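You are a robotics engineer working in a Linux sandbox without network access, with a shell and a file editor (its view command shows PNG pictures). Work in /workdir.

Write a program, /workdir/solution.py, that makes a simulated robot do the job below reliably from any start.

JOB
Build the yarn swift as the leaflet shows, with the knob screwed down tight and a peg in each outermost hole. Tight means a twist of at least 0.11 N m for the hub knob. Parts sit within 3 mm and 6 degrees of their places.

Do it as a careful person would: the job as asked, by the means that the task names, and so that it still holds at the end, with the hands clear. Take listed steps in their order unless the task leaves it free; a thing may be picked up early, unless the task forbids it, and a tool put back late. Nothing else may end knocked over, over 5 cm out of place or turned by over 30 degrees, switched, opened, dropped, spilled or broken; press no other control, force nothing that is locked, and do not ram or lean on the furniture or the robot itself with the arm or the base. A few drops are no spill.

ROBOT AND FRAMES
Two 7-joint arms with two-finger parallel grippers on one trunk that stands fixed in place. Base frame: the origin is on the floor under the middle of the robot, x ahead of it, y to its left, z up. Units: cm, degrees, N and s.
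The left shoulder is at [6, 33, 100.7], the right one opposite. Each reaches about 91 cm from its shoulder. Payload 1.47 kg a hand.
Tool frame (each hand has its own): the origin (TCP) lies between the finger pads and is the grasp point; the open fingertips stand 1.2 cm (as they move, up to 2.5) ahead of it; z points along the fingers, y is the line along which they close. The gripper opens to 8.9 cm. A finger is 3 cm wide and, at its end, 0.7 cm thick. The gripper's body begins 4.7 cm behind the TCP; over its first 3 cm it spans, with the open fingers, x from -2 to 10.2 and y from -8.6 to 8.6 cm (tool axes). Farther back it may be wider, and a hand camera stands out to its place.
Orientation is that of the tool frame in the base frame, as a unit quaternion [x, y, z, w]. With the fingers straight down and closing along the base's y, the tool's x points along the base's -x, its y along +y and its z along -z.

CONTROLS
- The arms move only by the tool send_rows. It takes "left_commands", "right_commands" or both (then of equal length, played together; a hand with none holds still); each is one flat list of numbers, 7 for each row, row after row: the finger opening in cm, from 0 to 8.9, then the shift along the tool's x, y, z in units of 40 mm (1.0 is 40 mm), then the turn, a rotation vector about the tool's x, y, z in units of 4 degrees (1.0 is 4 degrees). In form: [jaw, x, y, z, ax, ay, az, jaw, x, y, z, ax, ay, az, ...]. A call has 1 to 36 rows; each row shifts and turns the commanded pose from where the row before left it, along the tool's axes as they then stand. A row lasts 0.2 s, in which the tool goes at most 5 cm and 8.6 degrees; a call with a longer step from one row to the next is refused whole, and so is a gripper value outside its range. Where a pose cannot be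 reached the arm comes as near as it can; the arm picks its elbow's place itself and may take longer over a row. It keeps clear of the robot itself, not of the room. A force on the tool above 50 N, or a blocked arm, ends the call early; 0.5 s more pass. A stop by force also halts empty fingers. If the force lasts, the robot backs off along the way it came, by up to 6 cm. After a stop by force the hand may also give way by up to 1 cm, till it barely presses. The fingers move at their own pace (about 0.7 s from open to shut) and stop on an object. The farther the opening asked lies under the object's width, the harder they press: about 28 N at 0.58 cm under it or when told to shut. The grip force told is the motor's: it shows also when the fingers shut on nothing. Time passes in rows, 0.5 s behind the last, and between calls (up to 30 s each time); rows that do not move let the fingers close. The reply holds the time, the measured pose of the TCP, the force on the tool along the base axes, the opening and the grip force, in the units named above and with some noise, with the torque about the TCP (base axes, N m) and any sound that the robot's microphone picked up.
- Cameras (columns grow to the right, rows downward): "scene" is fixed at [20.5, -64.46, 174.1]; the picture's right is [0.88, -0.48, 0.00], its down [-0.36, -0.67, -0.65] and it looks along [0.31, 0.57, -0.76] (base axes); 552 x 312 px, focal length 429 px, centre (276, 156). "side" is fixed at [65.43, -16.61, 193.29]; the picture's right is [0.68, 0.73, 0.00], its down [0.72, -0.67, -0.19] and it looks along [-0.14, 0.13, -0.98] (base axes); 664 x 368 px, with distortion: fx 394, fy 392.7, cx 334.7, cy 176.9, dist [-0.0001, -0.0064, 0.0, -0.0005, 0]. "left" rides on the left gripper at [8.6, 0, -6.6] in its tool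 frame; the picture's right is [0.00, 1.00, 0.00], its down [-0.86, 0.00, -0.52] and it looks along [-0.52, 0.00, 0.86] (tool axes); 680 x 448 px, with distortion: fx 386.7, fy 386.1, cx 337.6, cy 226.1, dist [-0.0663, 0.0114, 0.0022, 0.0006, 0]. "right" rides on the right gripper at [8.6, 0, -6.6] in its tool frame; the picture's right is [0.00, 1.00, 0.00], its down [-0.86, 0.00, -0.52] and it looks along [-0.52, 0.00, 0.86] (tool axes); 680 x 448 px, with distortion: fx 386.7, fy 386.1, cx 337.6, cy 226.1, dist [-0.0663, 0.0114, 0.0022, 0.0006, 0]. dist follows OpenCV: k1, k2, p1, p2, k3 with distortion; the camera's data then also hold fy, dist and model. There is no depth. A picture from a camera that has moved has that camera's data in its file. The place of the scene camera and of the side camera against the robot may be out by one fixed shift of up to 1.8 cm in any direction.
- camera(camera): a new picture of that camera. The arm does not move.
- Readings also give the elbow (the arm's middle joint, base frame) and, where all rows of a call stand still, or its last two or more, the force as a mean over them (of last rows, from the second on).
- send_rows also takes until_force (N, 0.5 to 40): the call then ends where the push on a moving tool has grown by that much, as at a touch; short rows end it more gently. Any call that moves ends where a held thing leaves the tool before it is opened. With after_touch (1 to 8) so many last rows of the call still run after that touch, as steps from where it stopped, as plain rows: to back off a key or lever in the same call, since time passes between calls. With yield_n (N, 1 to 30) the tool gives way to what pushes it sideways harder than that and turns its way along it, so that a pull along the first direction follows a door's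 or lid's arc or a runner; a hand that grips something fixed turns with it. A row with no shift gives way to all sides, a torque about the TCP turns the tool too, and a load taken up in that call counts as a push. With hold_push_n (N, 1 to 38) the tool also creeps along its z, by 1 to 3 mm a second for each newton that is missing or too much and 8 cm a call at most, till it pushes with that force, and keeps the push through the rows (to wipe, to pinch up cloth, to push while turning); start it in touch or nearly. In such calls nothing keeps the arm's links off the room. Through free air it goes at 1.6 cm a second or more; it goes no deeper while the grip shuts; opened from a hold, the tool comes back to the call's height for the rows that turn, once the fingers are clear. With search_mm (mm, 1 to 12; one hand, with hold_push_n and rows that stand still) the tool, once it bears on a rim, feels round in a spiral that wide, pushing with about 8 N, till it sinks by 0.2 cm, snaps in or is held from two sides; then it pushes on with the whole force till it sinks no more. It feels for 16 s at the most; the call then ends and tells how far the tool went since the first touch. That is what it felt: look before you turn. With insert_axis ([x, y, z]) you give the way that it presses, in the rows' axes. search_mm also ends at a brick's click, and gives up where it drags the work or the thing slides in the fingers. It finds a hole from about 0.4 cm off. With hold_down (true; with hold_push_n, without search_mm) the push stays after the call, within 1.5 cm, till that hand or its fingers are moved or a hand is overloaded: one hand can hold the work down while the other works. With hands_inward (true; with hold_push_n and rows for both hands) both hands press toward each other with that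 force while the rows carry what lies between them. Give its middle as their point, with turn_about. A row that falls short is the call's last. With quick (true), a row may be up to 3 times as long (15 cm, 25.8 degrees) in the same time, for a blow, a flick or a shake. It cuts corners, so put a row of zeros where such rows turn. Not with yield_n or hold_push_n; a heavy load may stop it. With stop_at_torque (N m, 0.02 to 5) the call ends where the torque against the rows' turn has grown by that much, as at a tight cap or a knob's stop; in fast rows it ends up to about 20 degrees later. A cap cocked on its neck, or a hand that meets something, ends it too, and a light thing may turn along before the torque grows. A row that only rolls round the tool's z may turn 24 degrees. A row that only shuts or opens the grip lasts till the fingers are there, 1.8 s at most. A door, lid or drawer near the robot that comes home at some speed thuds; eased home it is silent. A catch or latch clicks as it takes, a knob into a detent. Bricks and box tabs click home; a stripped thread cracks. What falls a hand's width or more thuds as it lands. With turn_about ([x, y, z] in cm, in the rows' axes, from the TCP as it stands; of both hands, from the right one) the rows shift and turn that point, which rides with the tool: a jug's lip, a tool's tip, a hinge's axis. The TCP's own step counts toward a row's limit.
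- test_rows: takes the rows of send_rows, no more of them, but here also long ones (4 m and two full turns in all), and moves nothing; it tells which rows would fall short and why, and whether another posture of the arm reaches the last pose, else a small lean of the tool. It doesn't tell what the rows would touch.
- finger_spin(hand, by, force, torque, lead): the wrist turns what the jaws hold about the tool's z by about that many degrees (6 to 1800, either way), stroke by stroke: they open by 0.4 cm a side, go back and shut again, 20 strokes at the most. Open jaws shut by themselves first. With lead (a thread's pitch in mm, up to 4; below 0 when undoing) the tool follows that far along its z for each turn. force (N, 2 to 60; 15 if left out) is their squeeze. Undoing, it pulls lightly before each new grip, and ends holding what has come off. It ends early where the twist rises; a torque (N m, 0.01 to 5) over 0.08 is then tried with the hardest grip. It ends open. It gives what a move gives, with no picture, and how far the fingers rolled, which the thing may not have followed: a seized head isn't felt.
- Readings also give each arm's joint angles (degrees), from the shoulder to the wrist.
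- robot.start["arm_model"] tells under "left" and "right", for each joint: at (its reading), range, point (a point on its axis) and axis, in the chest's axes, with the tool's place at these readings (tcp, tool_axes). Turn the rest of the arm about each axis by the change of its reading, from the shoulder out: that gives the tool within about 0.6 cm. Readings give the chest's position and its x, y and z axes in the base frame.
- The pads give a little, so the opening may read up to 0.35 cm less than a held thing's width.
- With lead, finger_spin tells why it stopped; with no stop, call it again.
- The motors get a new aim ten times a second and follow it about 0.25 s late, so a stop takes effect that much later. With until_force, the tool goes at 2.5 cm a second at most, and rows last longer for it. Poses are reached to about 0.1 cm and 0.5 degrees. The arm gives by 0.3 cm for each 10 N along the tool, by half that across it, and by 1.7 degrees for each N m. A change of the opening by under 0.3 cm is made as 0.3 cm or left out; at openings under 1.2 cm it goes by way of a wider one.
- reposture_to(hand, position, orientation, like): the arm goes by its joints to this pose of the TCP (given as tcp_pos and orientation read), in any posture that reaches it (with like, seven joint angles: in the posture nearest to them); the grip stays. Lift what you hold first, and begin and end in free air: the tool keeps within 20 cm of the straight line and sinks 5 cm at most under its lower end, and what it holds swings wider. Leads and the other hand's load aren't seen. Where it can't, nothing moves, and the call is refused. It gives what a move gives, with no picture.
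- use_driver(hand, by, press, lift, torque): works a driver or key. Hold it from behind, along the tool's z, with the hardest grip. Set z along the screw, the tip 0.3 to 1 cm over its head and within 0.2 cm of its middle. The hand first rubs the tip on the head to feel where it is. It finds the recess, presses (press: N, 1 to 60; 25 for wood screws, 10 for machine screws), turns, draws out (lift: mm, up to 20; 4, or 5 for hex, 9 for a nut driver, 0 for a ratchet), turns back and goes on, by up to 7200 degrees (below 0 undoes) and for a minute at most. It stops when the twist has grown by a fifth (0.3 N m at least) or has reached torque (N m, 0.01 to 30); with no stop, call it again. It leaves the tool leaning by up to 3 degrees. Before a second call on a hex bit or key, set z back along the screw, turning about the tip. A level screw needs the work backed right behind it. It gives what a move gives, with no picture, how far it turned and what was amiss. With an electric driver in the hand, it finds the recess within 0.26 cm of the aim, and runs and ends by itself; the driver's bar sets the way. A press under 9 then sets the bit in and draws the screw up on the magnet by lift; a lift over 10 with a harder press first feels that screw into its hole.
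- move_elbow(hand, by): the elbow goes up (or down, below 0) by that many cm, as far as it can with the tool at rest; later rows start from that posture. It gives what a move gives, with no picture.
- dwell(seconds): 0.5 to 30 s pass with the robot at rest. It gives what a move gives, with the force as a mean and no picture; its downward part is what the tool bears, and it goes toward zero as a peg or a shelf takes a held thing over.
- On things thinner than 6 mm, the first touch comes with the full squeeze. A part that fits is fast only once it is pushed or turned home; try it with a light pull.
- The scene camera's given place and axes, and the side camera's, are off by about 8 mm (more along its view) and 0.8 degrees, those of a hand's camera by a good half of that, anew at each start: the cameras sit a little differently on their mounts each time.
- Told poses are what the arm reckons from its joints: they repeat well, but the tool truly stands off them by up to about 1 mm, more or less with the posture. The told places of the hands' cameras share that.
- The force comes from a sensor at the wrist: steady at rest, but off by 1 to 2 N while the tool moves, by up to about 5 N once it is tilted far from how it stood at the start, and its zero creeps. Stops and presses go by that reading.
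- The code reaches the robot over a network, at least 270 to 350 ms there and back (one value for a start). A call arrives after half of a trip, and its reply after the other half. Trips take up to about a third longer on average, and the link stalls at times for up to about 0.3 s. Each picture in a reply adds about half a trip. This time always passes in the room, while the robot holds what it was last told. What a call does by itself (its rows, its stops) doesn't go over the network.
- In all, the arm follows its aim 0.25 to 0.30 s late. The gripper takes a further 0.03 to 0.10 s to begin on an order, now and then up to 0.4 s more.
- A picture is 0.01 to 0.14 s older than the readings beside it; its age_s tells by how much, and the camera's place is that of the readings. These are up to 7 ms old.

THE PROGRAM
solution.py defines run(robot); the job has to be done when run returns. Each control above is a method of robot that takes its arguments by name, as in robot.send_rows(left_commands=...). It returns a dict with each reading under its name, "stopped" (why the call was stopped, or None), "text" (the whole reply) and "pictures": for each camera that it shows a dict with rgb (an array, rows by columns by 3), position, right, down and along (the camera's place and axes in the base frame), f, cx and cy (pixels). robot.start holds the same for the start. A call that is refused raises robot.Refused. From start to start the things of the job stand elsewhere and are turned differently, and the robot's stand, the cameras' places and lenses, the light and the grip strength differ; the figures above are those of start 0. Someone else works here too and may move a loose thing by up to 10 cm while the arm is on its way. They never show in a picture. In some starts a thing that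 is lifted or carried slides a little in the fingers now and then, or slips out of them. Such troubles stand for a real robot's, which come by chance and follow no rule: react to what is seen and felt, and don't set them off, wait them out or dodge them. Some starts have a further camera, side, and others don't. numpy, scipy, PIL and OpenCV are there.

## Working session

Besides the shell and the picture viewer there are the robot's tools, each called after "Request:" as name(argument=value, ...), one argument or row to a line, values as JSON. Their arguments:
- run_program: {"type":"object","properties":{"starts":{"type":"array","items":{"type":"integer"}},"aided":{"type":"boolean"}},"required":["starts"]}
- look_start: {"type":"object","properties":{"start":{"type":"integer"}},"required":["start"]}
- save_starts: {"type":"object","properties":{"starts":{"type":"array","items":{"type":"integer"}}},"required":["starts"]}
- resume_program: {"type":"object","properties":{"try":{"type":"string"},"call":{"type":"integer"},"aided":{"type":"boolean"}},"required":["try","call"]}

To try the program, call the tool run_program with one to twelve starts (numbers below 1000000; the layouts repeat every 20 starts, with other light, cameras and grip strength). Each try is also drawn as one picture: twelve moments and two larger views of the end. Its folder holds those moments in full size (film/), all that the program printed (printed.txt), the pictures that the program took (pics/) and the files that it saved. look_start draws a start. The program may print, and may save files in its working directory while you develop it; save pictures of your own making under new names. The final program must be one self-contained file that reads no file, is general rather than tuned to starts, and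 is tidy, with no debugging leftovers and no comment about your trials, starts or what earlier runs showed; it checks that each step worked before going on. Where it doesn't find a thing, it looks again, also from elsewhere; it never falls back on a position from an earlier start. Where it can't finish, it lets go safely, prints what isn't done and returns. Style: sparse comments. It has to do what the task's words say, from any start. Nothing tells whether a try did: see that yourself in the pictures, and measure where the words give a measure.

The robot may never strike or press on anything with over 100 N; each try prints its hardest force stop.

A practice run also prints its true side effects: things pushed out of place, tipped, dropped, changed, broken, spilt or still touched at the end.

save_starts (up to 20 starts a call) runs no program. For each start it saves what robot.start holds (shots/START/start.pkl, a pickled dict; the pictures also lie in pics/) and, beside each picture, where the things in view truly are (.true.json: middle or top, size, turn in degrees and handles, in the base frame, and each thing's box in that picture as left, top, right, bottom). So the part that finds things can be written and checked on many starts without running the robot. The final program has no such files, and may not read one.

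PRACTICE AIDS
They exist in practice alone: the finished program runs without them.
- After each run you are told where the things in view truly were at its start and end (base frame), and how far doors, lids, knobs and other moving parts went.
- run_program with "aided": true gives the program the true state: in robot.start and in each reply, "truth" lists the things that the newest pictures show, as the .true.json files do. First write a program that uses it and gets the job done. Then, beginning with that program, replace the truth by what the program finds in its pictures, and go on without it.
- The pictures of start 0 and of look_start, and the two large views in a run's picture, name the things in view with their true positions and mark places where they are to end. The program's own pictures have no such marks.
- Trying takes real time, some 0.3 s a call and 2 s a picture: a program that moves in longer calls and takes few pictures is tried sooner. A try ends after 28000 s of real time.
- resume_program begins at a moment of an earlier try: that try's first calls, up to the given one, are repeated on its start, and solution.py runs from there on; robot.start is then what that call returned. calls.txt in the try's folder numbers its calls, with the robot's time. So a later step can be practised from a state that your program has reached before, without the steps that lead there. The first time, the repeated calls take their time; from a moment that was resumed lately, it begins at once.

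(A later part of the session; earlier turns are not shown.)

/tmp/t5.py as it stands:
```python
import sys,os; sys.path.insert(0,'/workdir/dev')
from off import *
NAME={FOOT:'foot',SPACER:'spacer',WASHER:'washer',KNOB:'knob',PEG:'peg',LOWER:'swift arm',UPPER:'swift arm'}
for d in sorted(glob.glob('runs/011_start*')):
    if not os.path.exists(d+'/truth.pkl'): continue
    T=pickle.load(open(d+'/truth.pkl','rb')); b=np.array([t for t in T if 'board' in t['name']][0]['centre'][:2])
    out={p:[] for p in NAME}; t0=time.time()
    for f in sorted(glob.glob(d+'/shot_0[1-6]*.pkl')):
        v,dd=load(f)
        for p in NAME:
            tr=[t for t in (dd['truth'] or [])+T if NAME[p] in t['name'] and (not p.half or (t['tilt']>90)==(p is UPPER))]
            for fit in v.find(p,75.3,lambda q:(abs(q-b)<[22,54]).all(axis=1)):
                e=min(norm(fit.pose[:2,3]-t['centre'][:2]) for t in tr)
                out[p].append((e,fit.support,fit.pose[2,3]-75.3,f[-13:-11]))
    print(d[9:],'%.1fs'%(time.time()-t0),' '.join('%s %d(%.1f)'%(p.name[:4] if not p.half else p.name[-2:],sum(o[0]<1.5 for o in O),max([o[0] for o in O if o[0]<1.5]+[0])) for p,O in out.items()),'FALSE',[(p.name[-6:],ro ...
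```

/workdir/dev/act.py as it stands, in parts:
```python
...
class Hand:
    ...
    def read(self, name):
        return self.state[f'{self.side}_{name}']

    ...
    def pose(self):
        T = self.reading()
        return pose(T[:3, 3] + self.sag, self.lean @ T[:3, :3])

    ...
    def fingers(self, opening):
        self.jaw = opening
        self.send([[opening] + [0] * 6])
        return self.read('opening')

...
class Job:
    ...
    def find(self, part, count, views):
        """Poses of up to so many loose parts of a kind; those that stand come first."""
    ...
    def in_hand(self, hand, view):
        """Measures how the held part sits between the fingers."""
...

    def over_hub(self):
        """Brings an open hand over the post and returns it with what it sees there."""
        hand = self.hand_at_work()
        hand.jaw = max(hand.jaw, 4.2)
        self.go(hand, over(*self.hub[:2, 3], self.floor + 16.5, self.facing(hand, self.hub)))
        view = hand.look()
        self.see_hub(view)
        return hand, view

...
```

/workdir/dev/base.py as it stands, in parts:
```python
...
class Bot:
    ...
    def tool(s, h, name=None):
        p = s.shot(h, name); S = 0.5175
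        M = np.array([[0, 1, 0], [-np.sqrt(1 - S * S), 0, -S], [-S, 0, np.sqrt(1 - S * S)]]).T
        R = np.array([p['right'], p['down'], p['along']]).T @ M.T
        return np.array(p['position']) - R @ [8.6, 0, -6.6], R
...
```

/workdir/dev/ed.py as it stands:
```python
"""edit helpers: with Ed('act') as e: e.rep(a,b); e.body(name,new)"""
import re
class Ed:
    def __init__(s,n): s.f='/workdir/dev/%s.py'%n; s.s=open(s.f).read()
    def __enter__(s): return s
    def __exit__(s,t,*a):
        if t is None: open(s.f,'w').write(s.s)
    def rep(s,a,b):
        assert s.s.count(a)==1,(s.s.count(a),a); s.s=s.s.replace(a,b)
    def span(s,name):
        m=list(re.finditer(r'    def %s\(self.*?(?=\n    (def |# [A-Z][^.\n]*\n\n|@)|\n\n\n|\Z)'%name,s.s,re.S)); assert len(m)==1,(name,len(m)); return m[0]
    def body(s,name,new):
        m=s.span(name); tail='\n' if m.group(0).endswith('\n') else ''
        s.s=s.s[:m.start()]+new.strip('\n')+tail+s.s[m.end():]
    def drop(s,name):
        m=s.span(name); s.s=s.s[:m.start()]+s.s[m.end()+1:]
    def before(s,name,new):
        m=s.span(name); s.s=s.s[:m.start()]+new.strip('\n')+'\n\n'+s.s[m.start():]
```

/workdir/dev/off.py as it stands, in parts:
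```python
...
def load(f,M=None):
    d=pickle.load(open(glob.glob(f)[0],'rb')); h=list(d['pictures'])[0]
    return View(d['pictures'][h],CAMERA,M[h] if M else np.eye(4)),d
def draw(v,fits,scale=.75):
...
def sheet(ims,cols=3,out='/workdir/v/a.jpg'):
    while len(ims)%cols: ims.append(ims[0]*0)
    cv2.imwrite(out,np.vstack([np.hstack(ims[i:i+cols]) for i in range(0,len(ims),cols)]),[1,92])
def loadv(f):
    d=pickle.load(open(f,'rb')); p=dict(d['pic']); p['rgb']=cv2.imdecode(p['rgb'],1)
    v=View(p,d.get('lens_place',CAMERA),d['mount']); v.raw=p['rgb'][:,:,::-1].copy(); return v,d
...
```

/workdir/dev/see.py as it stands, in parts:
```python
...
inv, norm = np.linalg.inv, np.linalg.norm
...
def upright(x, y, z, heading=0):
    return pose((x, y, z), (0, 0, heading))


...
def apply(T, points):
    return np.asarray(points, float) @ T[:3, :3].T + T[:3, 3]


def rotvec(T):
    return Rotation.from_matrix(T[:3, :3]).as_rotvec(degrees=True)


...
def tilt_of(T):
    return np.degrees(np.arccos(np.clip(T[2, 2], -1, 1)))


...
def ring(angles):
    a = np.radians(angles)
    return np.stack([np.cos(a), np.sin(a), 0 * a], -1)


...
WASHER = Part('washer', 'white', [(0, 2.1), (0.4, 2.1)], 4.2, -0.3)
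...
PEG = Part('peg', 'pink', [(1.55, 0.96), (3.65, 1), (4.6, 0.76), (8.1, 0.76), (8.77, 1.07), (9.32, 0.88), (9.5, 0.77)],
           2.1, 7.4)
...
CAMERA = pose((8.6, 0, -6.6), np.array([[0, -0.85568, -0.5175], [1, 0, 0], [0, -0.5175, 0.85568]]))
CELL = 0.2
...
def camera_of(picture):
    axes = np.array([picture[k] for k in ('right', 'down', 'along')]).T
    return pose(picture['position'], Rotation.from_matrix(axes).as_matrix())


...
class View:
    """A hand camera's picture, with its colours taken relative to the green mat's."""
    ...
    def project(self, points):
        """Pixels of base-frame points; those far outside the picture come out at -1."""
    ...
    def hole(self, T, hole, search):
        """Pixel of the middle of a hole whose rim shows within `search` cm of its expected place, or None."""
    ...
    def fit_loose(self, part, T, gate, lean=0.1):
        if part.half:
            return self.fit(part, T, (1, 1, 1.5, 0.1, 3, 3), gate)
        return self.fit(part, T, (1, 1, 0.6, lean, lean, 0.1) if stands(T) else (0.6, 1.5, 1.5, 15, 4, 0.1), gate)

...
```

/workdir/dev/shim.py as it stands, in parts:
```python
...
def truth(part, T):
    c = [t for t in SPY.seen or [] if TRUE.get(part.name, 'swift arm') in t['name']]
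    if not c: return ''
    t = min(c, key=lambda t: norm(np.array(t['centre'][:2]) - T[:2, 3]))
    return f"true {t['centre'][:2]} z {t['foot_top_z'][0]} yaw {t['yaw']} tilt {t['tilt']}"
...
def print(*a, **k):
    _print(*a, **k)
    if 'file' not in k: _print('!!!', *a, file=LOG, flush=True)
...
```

View /workdir/v/a.jpg

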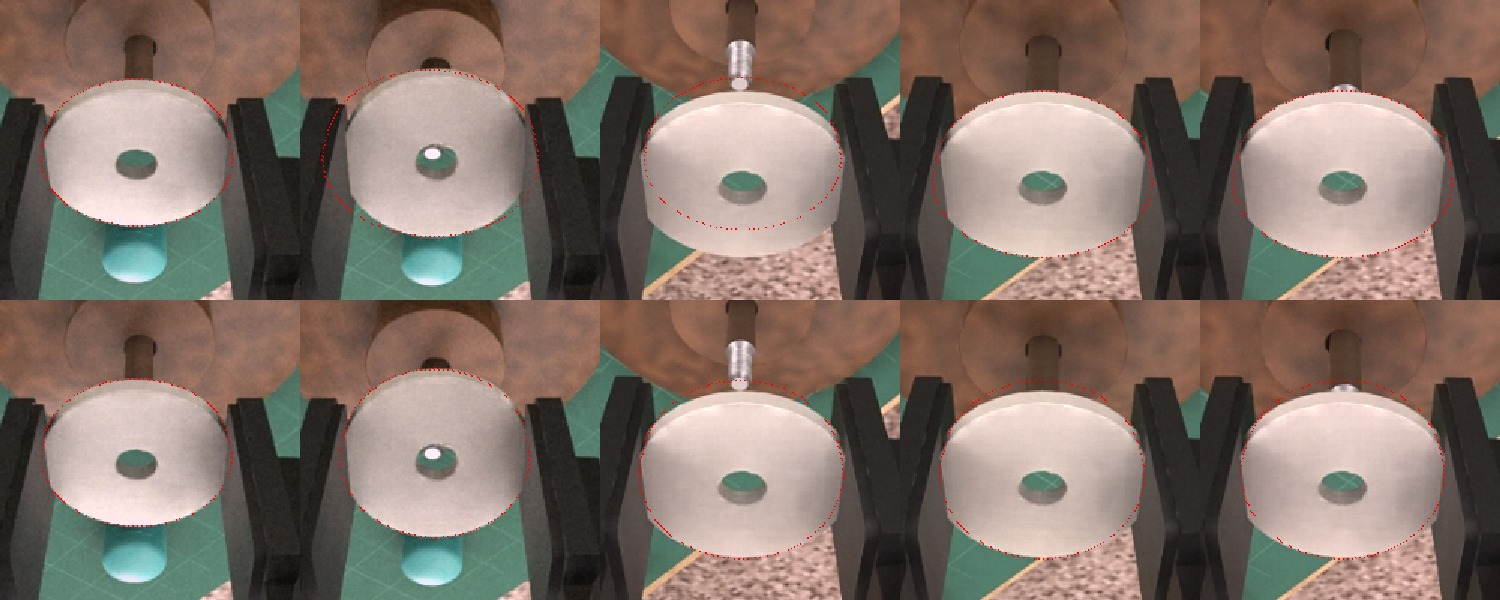

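```bash
cd /workdir
cp dev/act.py old/act_v5.py; cp dev/see.py old/see_v5.py
cat > /tmp/e1.py <<'EOF'
import sys; sys.path.insert(0,'/workdir/dev')
from ed import Ed
with Ed('see') as e:
    e.before('fills', '''
    def fit_askew(self, part, T):
        """The best fit of a turned part that was held at T and may have tipped a long way between the fingers."""
        pivot = pose((0, 0, part.grip + 1))
        seeds = [T @ pivot @ pose(turn=angle * axis) @ inv(pivot) for angle in (11, 22) for axis in ring(np.arange(0, 360, 45))]
        best = max((self.fit(part, seed, (0.8, 0.8, 0.5, 6, 6, 0.1), 1.0) for seed in seeds), key=lambda fit: fit.score)
        return self.fit(part, best.pose, (0.8, 0.8, 0.5, 6, 6, 0.1), 0.3)
''')
with Ed('act') as e:
    e.rep('''        if fit.score < 60 or part.holes and not fit.holes and fit is not firm:
''','''        if not part.holes and fit.support < 0.42:
            askew = view.fit_askew(part, expected)
            fit = askew if askew.score > 1.3 * fit.score else fit
        if fit.score < 60 or part is PEG and fit.support < 0.35 or part.holes and not fit.holes and fit is not firm:
''')
EOF
python /tmp/e1.py
cat > /tmp/t4.py <<'EOF'
import sys; sys.path.insert(0,'/workdir/dev')
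from off import *
import types, random, multiprocessing as mp
src=open('/workdir/dev/see.py').read()+open('/workdir/dev/act.py').read()
M=types.ModuleType('m'); exec(src,M.__dict__)
P={p.name:p for p in (M.WASHER,M.KNOB,M.PEG)}
def one(f):
    d=pickle.load(open(f,'rb'))
    if d.get('part') not in P or d['where'] not in ('align','pick'): return
    p=dict(d['pic']); p['rgb']=cv2.imdecode(p['rgb'],1)
    v=M.View(p,d['lens_place'],d['mount']); part=P[d['part']]
    h=types.SimpleNamespace(part=part,held=d['held'],source=np.eye(4))
    try: M.Job.in_hand(None,h,v)
    except M.Trouble: return (part.name,'base fail',f)
    good=h.held; base=M.inv(d['held'])@good
    rs=np.random.RandomState(hash(f)%2**31); a=rs.uniform(0,360) if part is M.PEG else rs.choice([90,270]); ang=rs.uniform(5,28)
    piv=pose((0,0,part.grip+1.2))
    h.held=good@pose((0,0,rs.uniform(-.5,.5)))@piv@pose(turn=ang*ring(a))@inv(piv)
    try:
        M.Job.in_hand(None,h,v); M.Job.in_hand(None,h,v)
    except M.Trouble: return (part.name,'refused',ang,a,tilt_of(base))
    D=inv(good)@h.held
    return (part.name,'ok',ang,a,tilt_of(base),norm(D[:2,3]),D[2,3],tilt_of(D),f)
fs=glob.glob('/workdir/runs/03[2479]*/v_*.pkl'); random.seed(1); random.shuffle(fs); print(len(fs))
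with mp.Pool(3) as pool: R=[r for r in pool.map(one,fs[:900]) if r]
for n in P:
    r=[x for x in R if x[0]==n]; ok=[x for x in r if x[1]=='ok']; A=np.array([x[2:8] for x in ok])
    print(n,len(r),'refused',[np.round(x[2:4]) for x in r if x[1]=='refused'],'basefail',[x[2] for x in r if x[1]=='base fail'])
    print('  base tilt change max',A[:,2].max().round(1),'xy err',np.percentile(A[:,3],[50,90,100]),'z',np.percentile(abs(A[:,4]),[50,90,100]),'tilt',np.percentile(A[:,5],[50,90,100]))
    for x in sorted(ok,key=lambda x:-x[5])[:6]: print('    ',np.round(x[2:8],2),x[8][14:])
EOF
time OMP_NUM_THREADS=1 python /tmp/t4.py
```

```text
1283
washer 31 refused [] basefail []
  base tilt change max 0.5 xy err [0.08 0.64 0.93] z [0.09 0.85 1.71] tilt [ 1.39 11.52 14.49]
     [14.87 90.    0.03  0.93 -1.06 14.49] 032_start41/v_0150.pkl
     [27.47 90.    0.02  0.69 -0.83 12.02] 032_start41/v_0148.pkl
     [ 27.01 270.     0.06   0.64  -0.85  12.46] 032_start47/v_0111.pkl
     [ 19.09 270.     0.42   0.64  -0.8   11.52] 032_start46/v_0107.pkl
     [  9.78 270.     0.3    0.63  -1.71  10.27] 032_start45/v_0107.pkl
     [  9.72 270.     0.28   0.49  -1.44   9.78] 032_start40/v_0143.pkl
knob 32 refused [] basefail []
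  base tilt change max 0.1 xy err [0.11 0.32 1.96] z [0.04 0.19 0.38] tilt [ 6.74 16.77 55.21]
     [24.63 90.    0.01  1.96 -0.21 55.21] 032_start44/v_0181.pkl
     [ 14.69 270.     0.02   0.47   0.2   14.58] 032_start48/v_0178.pkl
     [ 11.49 270.     0.     0.36   0.12  11.42] 032_start40/v_0205.pkl
     [  9.89 270.     0.02   0.33   0.21   9.43] 032_start56/v_0203.pkl
     [ 10.42 270.     0.02   0.26   0.16  10.41] 032_start44/v_0179.pkl
     [20.46 90.    0.    0.24  0.09 20.42] 032_start48/v_0174.pkl
peg 137 refused [] basefail []
  base tilt change max 3.6 xy err [0.02 0.08 0.23] z [0.05 0.17 0.43] tilt [0.4  1.29 3.4 ]
     [ 22.31 226.4    0.29   0.23   0.01   1.56] 032_start47/v_0309.pkl
     [ 24.39 215.73   0.31   0.16   0.19   0.55] 032_start47/v_0303.pkl
     [ 22.66 264.88   0.17   0.16   0.34   2.05] 032_start42/v_0257.pkl
     [11.99 58.78  0.58  0.15  0.18  0.43] 032_start47/v_0305.pkl
     [  6.54 181.98   2.94   0.13   0.14   0.4 ] 032_start56/v_0330.pkl
     [26.26 90.78  0.62  0.11  0.07  0.31] 032_start47/v_0274.pkl
real	2m34.146s
user	4m49.343s
sys	0m2.723s
```

```bash
cd /workdir && cat > /tmp/e2.py <<'EOF'
import sys; sys.path.insert(0,'/workdir/dev')
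from ed import Ed
with Ed('act') as e:
    e.rep('''        if not part.holes and fit.support < 0.42:
            askew = view.fit_askew(part, expected)
            fit = askew if askew.score > 1.3 * fit.score else fit
''','''        if part is WASHER or part is PEG and fit.support < 0.45:
            askew = view.fit_askew(part, expected)
            fit = askew if askew.score > 1.15 * fit.score + 10 else fit
''')
EOF
python /tmp/e2.py
sed -e 's/P={p.name:p for p in (M.WASHER,M.KNOB,M.PEG)}/P={p.name:p for p in (M.WASHER,)}/; s#runs/03\[2479\]\*#runs/0[23]*#; s/fs\[:900\]/fs/' /tmp/t4.py > /tmp/t5.py; time OMP_NUM_THREADS=1 python /tmp/t5.py
```

```text
3427
washer 110 refused [] basefail []
  base tilt change max 14.1 xy err [0.11 0.49 1.13] z [0.11 0.73 1.28] tilt [ 1.38 10.94 18.34]
     [18.53 90.    0.09  1.13 -1.28 18.34] 026_start13/v_0117.pkl
     [ 14.33 270.     0.04   0.85  -1.01  13.95] 029_start32/v_0170.pkl
     [12.79 90.    0.3   0.74 -0.88 12.38] 032_start45/v_0107.pkl
     [ 26.01 270.     0.29   0.7   -0.82  11.86] 029_start32/v_0168.pkl
     [ 19.08 270.     0.13   0.64  -0.78  12.03] 026_start13/v_0168.pkl
     [ 27.66 270.     0.06   0.59  -0.8   11.85] 032_start47/v_0111.pkl
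real	2m51.980s
user	5m8.692s
sys	0m2.799s
```

```bash
cd /workdir && cat > /tmp/t6.py <<'EOF'
import sys; sys.path.insert(0,'/workdir/dev')
from off import *
ims=[]
for f in ('032_start45/v_0107','029_start32/v_0170','026_start13/v_0168','032_start47/v_0111','026_start13/v_0117'):
    v,d=loadv('/workdir/runs/'+f+'.pkl'); e=v.tool@d['held']
    firm=v.fit(WASHER,e,(.3,.3,.04,.2,.3,.3),.5); a=v.fit_askew(WASHER,e); D=inv(e)@a.pose
    t=[t for t in d['truth'] or [] if 'washer' in t['name']]
    print(f,'firm %.0f %.2f askew %.0f'%(firm.score,firm.support,a.score),D[:3,3],rotvec(D),'true tilt',t and t[0]['tilt'], 'hole',v.hole(firm.pose,(0,.4,.45),.5),v.project(apply(firm.pose,(0,0,.4))))
    m=np.repeat(v.masks['white'][:,:,None],3,2).astype(np.uint8)*255
    ims.append([cv2.resize(i[210:420,235:445],None,fx=1.35,fy=1.35,interpolation=cv2.INTER_NEAREST) for i in (draw(v,[(WASHER,firm.pose)],1),m)])
sheet([i[0] for i in ims]+[i[1] for i in ims],5)
EOF
python /tmp/t6.py
```

```text
032_start45/v_0107 firm 209 0.60 askew 213 [-0.03  0.04 -0.06] [-0.18 -0.39 -0.04] true tilt 0 hole [337.98 331.32] [337.82 331.77]
029_start32/v_0170 firm 181 0.50 askew 131 [-0.64  0.06 -0.76] [ 1.84 11.96  0.33] true tilt 0 hole [332.77 332.76] [333.11 332.76]
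026_start13/v_0168 firm 111 0.29 askew 141 [-0.63  0.09 -0.45] [ 2.88 11.25  1.22] true tilt 1 hole [334.26 334.72] [334.33 325.29]
032_start47/v_0111 firm 213 0.63 askew 164 [-0.54 -0.07 -0.75] [ 0.91 11.36 -0.26] true tilt 0 hole [337.15 305.47] [337.15 305.82]
026_start13/v_0117 firm 204 0.54 askew 154 [-0.64  0.02 -0.79] [ 0.8  11.77 -1.31] true tilt 1 hole [335.01 328.49] [334.66 329.12]
```

View /workdir/v/a.jpg

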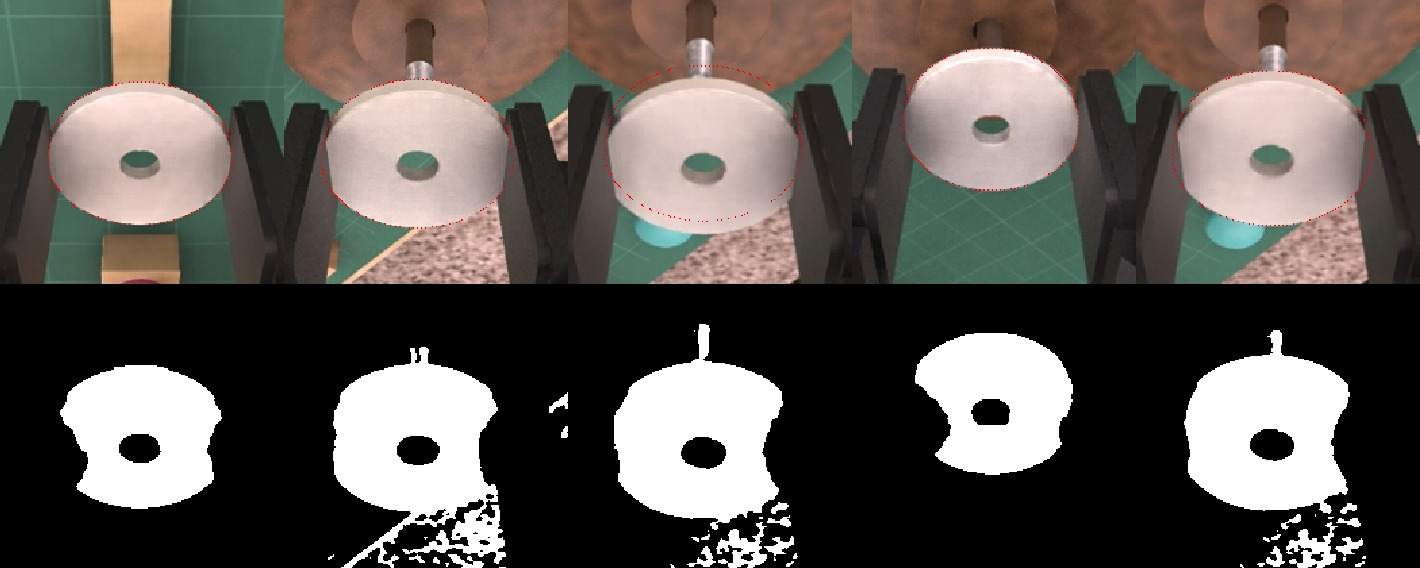

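```bash
cd /workdir && cat > /tmp/e3.py <<'EOF'
import sys; sys.path.insert(0,'/workdir/dev')
from ed import Ed
with Ed('see') as e:
    e.rep("[(0, 2.1), (0.4, 2.1)], 4.2, -0.3)", "[(0, 2.1), (0.4, 2.1)], 4.2, -0.3, holes=[(0, 0.4, 0.45)])")
with Ed('act') as e:
    e.rep("if part is WASHER or part is PEG and fit.support < 0.45:", "if part in (WASHER, PEG) and (fit.support < 0.45 or len(fit.holes) < len(part.holes)):")
EOF
python /tmp/e3.py; time OMP_NUM_THREADS=1 python /tmp/t5.py; python /tmp/t6.py | cut -c1-150
```

```text
3427
washer 110 refused [array([ 24., 270.]), array([18., 90.]), array([24., 90.]), array([ 16., 270.]), array([15., 90.]), array([19., 90.]), array([26., 90.]), array([ 21., 270.]), array([18., 90.]), array([  9., 270.]), array([  9., 270.]), array([ 20., 270.]), array([ 11., 270.]), array([16., 90.]), array([  9., 270.])] basefail []
  base tilt change max 13.5 xy err [0.07 0.13 0.37] z [0.07 0.15 0.41] tilt [0.7  1.39 4.21]
     [ 5.05 90.    0.04  0.37 -0.41  4.21] 026_start4/v_0197.pkl
     [ 15.65 270.     0.28   0.2   -0.2    1.82] 021_start1/v_0132.pkl
     [ 24.62 270.     0.04   0.2   -0.18   1.77] 032_start40/v_0145.pkl
     [ 7.76 90.    0.08  0.19 -0.2   1.87] 029_start37/v_0099.pkl
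     [  6.21 270.     0.39   0.17  -0.19   1.52] 021_start11/v_0132.pkl
     [27.77 90.    0.05  0.17 -0.18  1.7 ] 026_start2/v_0099.pkl
032_start45/v_0107 firm 239 0.60 askew 241 [-0.07  0.04 -0.1 ] [-0.17  0.01  0.01] true tilt 0 hole [337.93 331.37] [337.92 331.72]
029_start32/v_0170 firm 221 0.53 askew 216 [-0.01 -0.01 -0.  ] [-0.69  0.45  0.04] true tilt 0 hole [332.91 332.73] [332.91 332.73]
026_start13/v_0168 firm 111 0.29 askew 192 [ 0.16 -0.    0.33] [-0.02  4.17  0.44] true tilt 1 hole [334.41 334.61] [334.31 325.3 ]
032_start47/v_0111 firm 244 0.63 askew 247 [-0.09 -0.   -0.11] [-0.32  1.16  0.11] true tilt 0 hole [337.1  305.55] [337.25 305.78]
026_start13/v_0117 firm 231 0.53 askew 243 [-0.1  -0.01 -0.11] [-0.54  0.92 -0.1 ] true tilt 1 hole [335.07 328.41] [334.9  329.03]
real	1m44.514s
user	3m6.844s
sys	0m2.163s
```

```bash
cd /workdir && cat > /tmp/t7.py <<'EOF'
import sys; sys.path.insert(0,'/workdir/dev')
from off import *
import types, multiprocessing as mp
def mod(a,b):
    M=types.ModuleType('m'); exec(open(a).read()+open(b).read(),M.__dict__); return M
MS=[mod('/workdir/old/see_v5.py','/workdir/old/act_v5.py'),mod('/workdir/dev/see.py','/workdir/dev/act.py')]
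def one(f):
    d=pickle.load(open(f,'rb'))
    t=[t for t in d['truth'] or [] if 'washer' in t['name']]
    if not t or d['hub'] is None: return
    t=t[0]; c=np.array(t['centre'],float); p=dict(d['pic']); out=[]
    told=camera_of(p)
    if d.get('part')=='washer' and d['where'] in ('align','pick'): kind='held'
    elif d['where']=='hover' and not d.get('part') and c[2]<77 and norm((told@inv(CAMERA))[:2,3]-c[:2])<2: kind='loose'
    elif d['where']=='over_hub' and 80<c[2]<80.6 and not any('swift arm' in a['name'] and a['centre'][2]>80 for a in d['truth']): kind='seated'
    elif d['where']=='survey' and c[2]<77 and hash(f)%3==0: kind='survey'
    else: return
    p['rgb']=cv2.imdecode(p['rgb'],1)
    for M in MS:
        v=M.View(p,d['lens_place'],d['mount'])
        if kind=='held':
            h=types.SimpleNamespace(part=M.WASHER,held=d['held'],source=np.eye(4))
            try: M.Job.in_hand(None,h,v); T=v.tool@h.held; out.append((*(apply(T,(0,0,.2))-c),tilt_of(T)-t['tilt'],0))
            except M.Trouble: out.append((9,9,9,9,0))
        elif kind=='survey':
            fits=v.find(M.WASHER,d['floor'],lambda s:norm(s-c[:2],axis=1)<5)
            out.append((*(apply(fits[0].pose,(0,0,.2))-c),0,fits[0].support) if fits else (9,9,9,9,0))
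        else:
            T=upright(c[0]+.1,c[1]-.1,c[2]-.2)
            g=v.fit_loose(M.WASHER,T,.8) if kind=='loose' else v.fit(M.WASHER,upright(*d['hub'][:2,3],d['hub'][2,3]+4.8),(0.1, 0.1, 0.5, 1.5, 1.5, 3))
            out.append((*(apply(g.pose,(0,0,.2))-c),len(g.holes),g.support))
    return kind,f[14:],np.array(out)
with mp.Pool(3) as pool: R=[r for r in pool.map(one,glob.glob('/workdir/runs/0[23]*/v_*.pkl'),20) if r]
for kind in ('held','loose','seated','survey'):
    r=[x for x in R if x[0]==kind]; A=np.array([x[2] for x in r]); print(kind,len(r))
    for i in (0,1): print('  ',('old','new')[i],'xy',np.percentile(norm(A[:,i,:2],axis=1),[50,90,100]),'z',np.percentile(abs(A[:,i,2]),[50,90,100]),'tilt/holes',np.percentile(abs(A[:,i,3]),[10,50,100]),'su min',A[:,i,4].min().round(2),'lost',(A[:,i,0]==9).sum())
    for x in sorted(r,key=lambda x:-norm(x[2][0,:3]-x[2][1,:3]))[:4]: print('     ',x[1],x[2][0],x[2][1])
EOF
time OMP_NUM_THREADS=1 python /tmp/t7.py
```

```text
held 110
   old xy [0.16 0.31 0.37] z [0.08 0.2  1.2 ] tilt/holes [ 0.    0.35 14.  ] su min 0.0 lost 0
   new xy [0.13 0.28 0.37] z [0.09 0.17 0.28] tilt/holes [0.   0.29 1.  ] su min 0.0 lost 0
      026_start13/v_0184.pkl [ -0.17   0.23  -1.2  -14.     0.  ] [ 0.06 -0.11 -0.17 -0.49  0.  ]
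      026_start13/v_0127.pkl [ -0.23   0.27  -1.   -10.66   0.  ] [ 0.03  0.   -0.21 -0.14  0.  ]
      026_start13/v_0133.pkl [ -0.23   0.26  -1.05 -10.7    0.  ] [ 0.01 -0.03 -0.25 -0.21  0.  ]
      026_start13/v_0123.pkl [ -0.22   0.25  -0.97 -11.     0.  ] [ 0.04 -0.02 -0.18 -0.17  0.  ]
loose 78
   old xy [0.15 0.27 0.31] z [0.13 0.26 0.33] tilt/holes [0. 0. 0.] su min 0.66 lost 0
   new xy [0.15 0.25 0.31] z [0.12 0.24 0.32] tilt/holes [1. 1. 1.] su min 0.65 lost 0
      029_start36/v_0124.pkl [ 0.17  0.03 -0.21  0.    0.7 ] [-0.08  0.04  0.07  1.    0.72]
      032_start42/v_0107.pkl [ 0.02 -0.03  0.12  0.    0.73] [ 0.18 -0.13 -0.12  1.    0.65]
      032_start42/v_0105.pkl [ 0.14 -0.23 -0.25  0.    0.82] [ 0.05 -0.11 -0.05  1.    0.74]
      026_start13/v_0159.pkl [ 0.15  0.03 -0.25  0.    0.92] [ 0.08 -0.1  -0.06  1.    0.82]
seated 27
   old xy [0.15 0.25 0.39] z [0.08 0.17 0.19] tilt/holes [0. 0. 0.] su min 0.87 lost 0
   new xy [0.15 0.25 0.39] z [0.08 0.18 0.19] tilt/holes [0. 0. 1.] su min 0.86 lost 0
      029_start39/v_0109.pkl [ 0.02 -0.21 -0.08  0.    0.93] [ 0.02 -0.21 -0.1   1.    0.91]
      032_start47/v_0117.pkl [-0.11  0.03  0.03  0.    0.94] [-0.12  0.02  0.    1.    0.93]
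      032_start44/v_0125.pkl [ 0.13 -0.2  -0.06  0.    0.95] [ 0.13 -0.2  -0.08  1.    0.94]
      029_start35/v_0109.pkl [-0.07 -0.05 -0.03  0.    0.9 ] [-0.07 -0.05 -0.05  1.    0.88]
survey 32
   old xy [ 0.57 12.73 12.73] z [0.68 9.   9.  ] tilt/holes [0. 0. 9.] su min 0.0 lost 11
   new xy [ 0.53 12.73 12.73] z [0.66 9.   9.  ] tilt/holes [0. 0. 9.] su min 0.0 lost 11
      021_start11/v_0098.pkl [ 0.04 -0.04  0.08  0.    0.71] [-0.02 -0.12 -0.01  0.    0.7 ]
      021_start6/v_0096.pkl [-0.2  -0.29 -0.2   0.    0.76] [-0.21 -0.39 -0.28  0.    0.74]
      029_start32/v_0137.pkl [ 0.27  0.14 -0.18  0.    0.8 ] [ 0.3   0.12 -0.07  0.    0.81]
      026_start13/v_0104.pkl [-0.27 -0.83 -0.9   0.    0.81] [-0.25 -0.77 -0.84  0.    0.8 ]
real	0m49.066s
user	1m31.639s
sys	0m3.692s
```

```bash
cd /workdir && cat > /tmp/t8.py <<'EOF'
import sys; sys.path.insert(0,'/workdir/dev')
from off import *
ims=[]
for r in ('032_start40','032_start43','032_start45','032_start48'):
    f=sorted(glob.glob('/workdir/runs/%s/state_*.pkl'%r))[-1]; d=pickle.load(open(f,'rb'))[2]
    m=d['mat_seen']; b=CELL*ndimage.distance_transform_edt(ndimage.binary_closing(m,iterations=2))
    ims.append(np.vstack([np.uint8(m*255)[60:340,80:660],np.uint8(b.clip(0,6)*42)[60:340,80:660]]))
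cv2.imwrite('/workdir/v/a.jpg',cv2.resize(np.hstack(ims),None,fx=.6,fy=.6,interpolation=cv2.INTER_AREA))
EOF
python /tmp/t8.py
```

```text
(no output)
```

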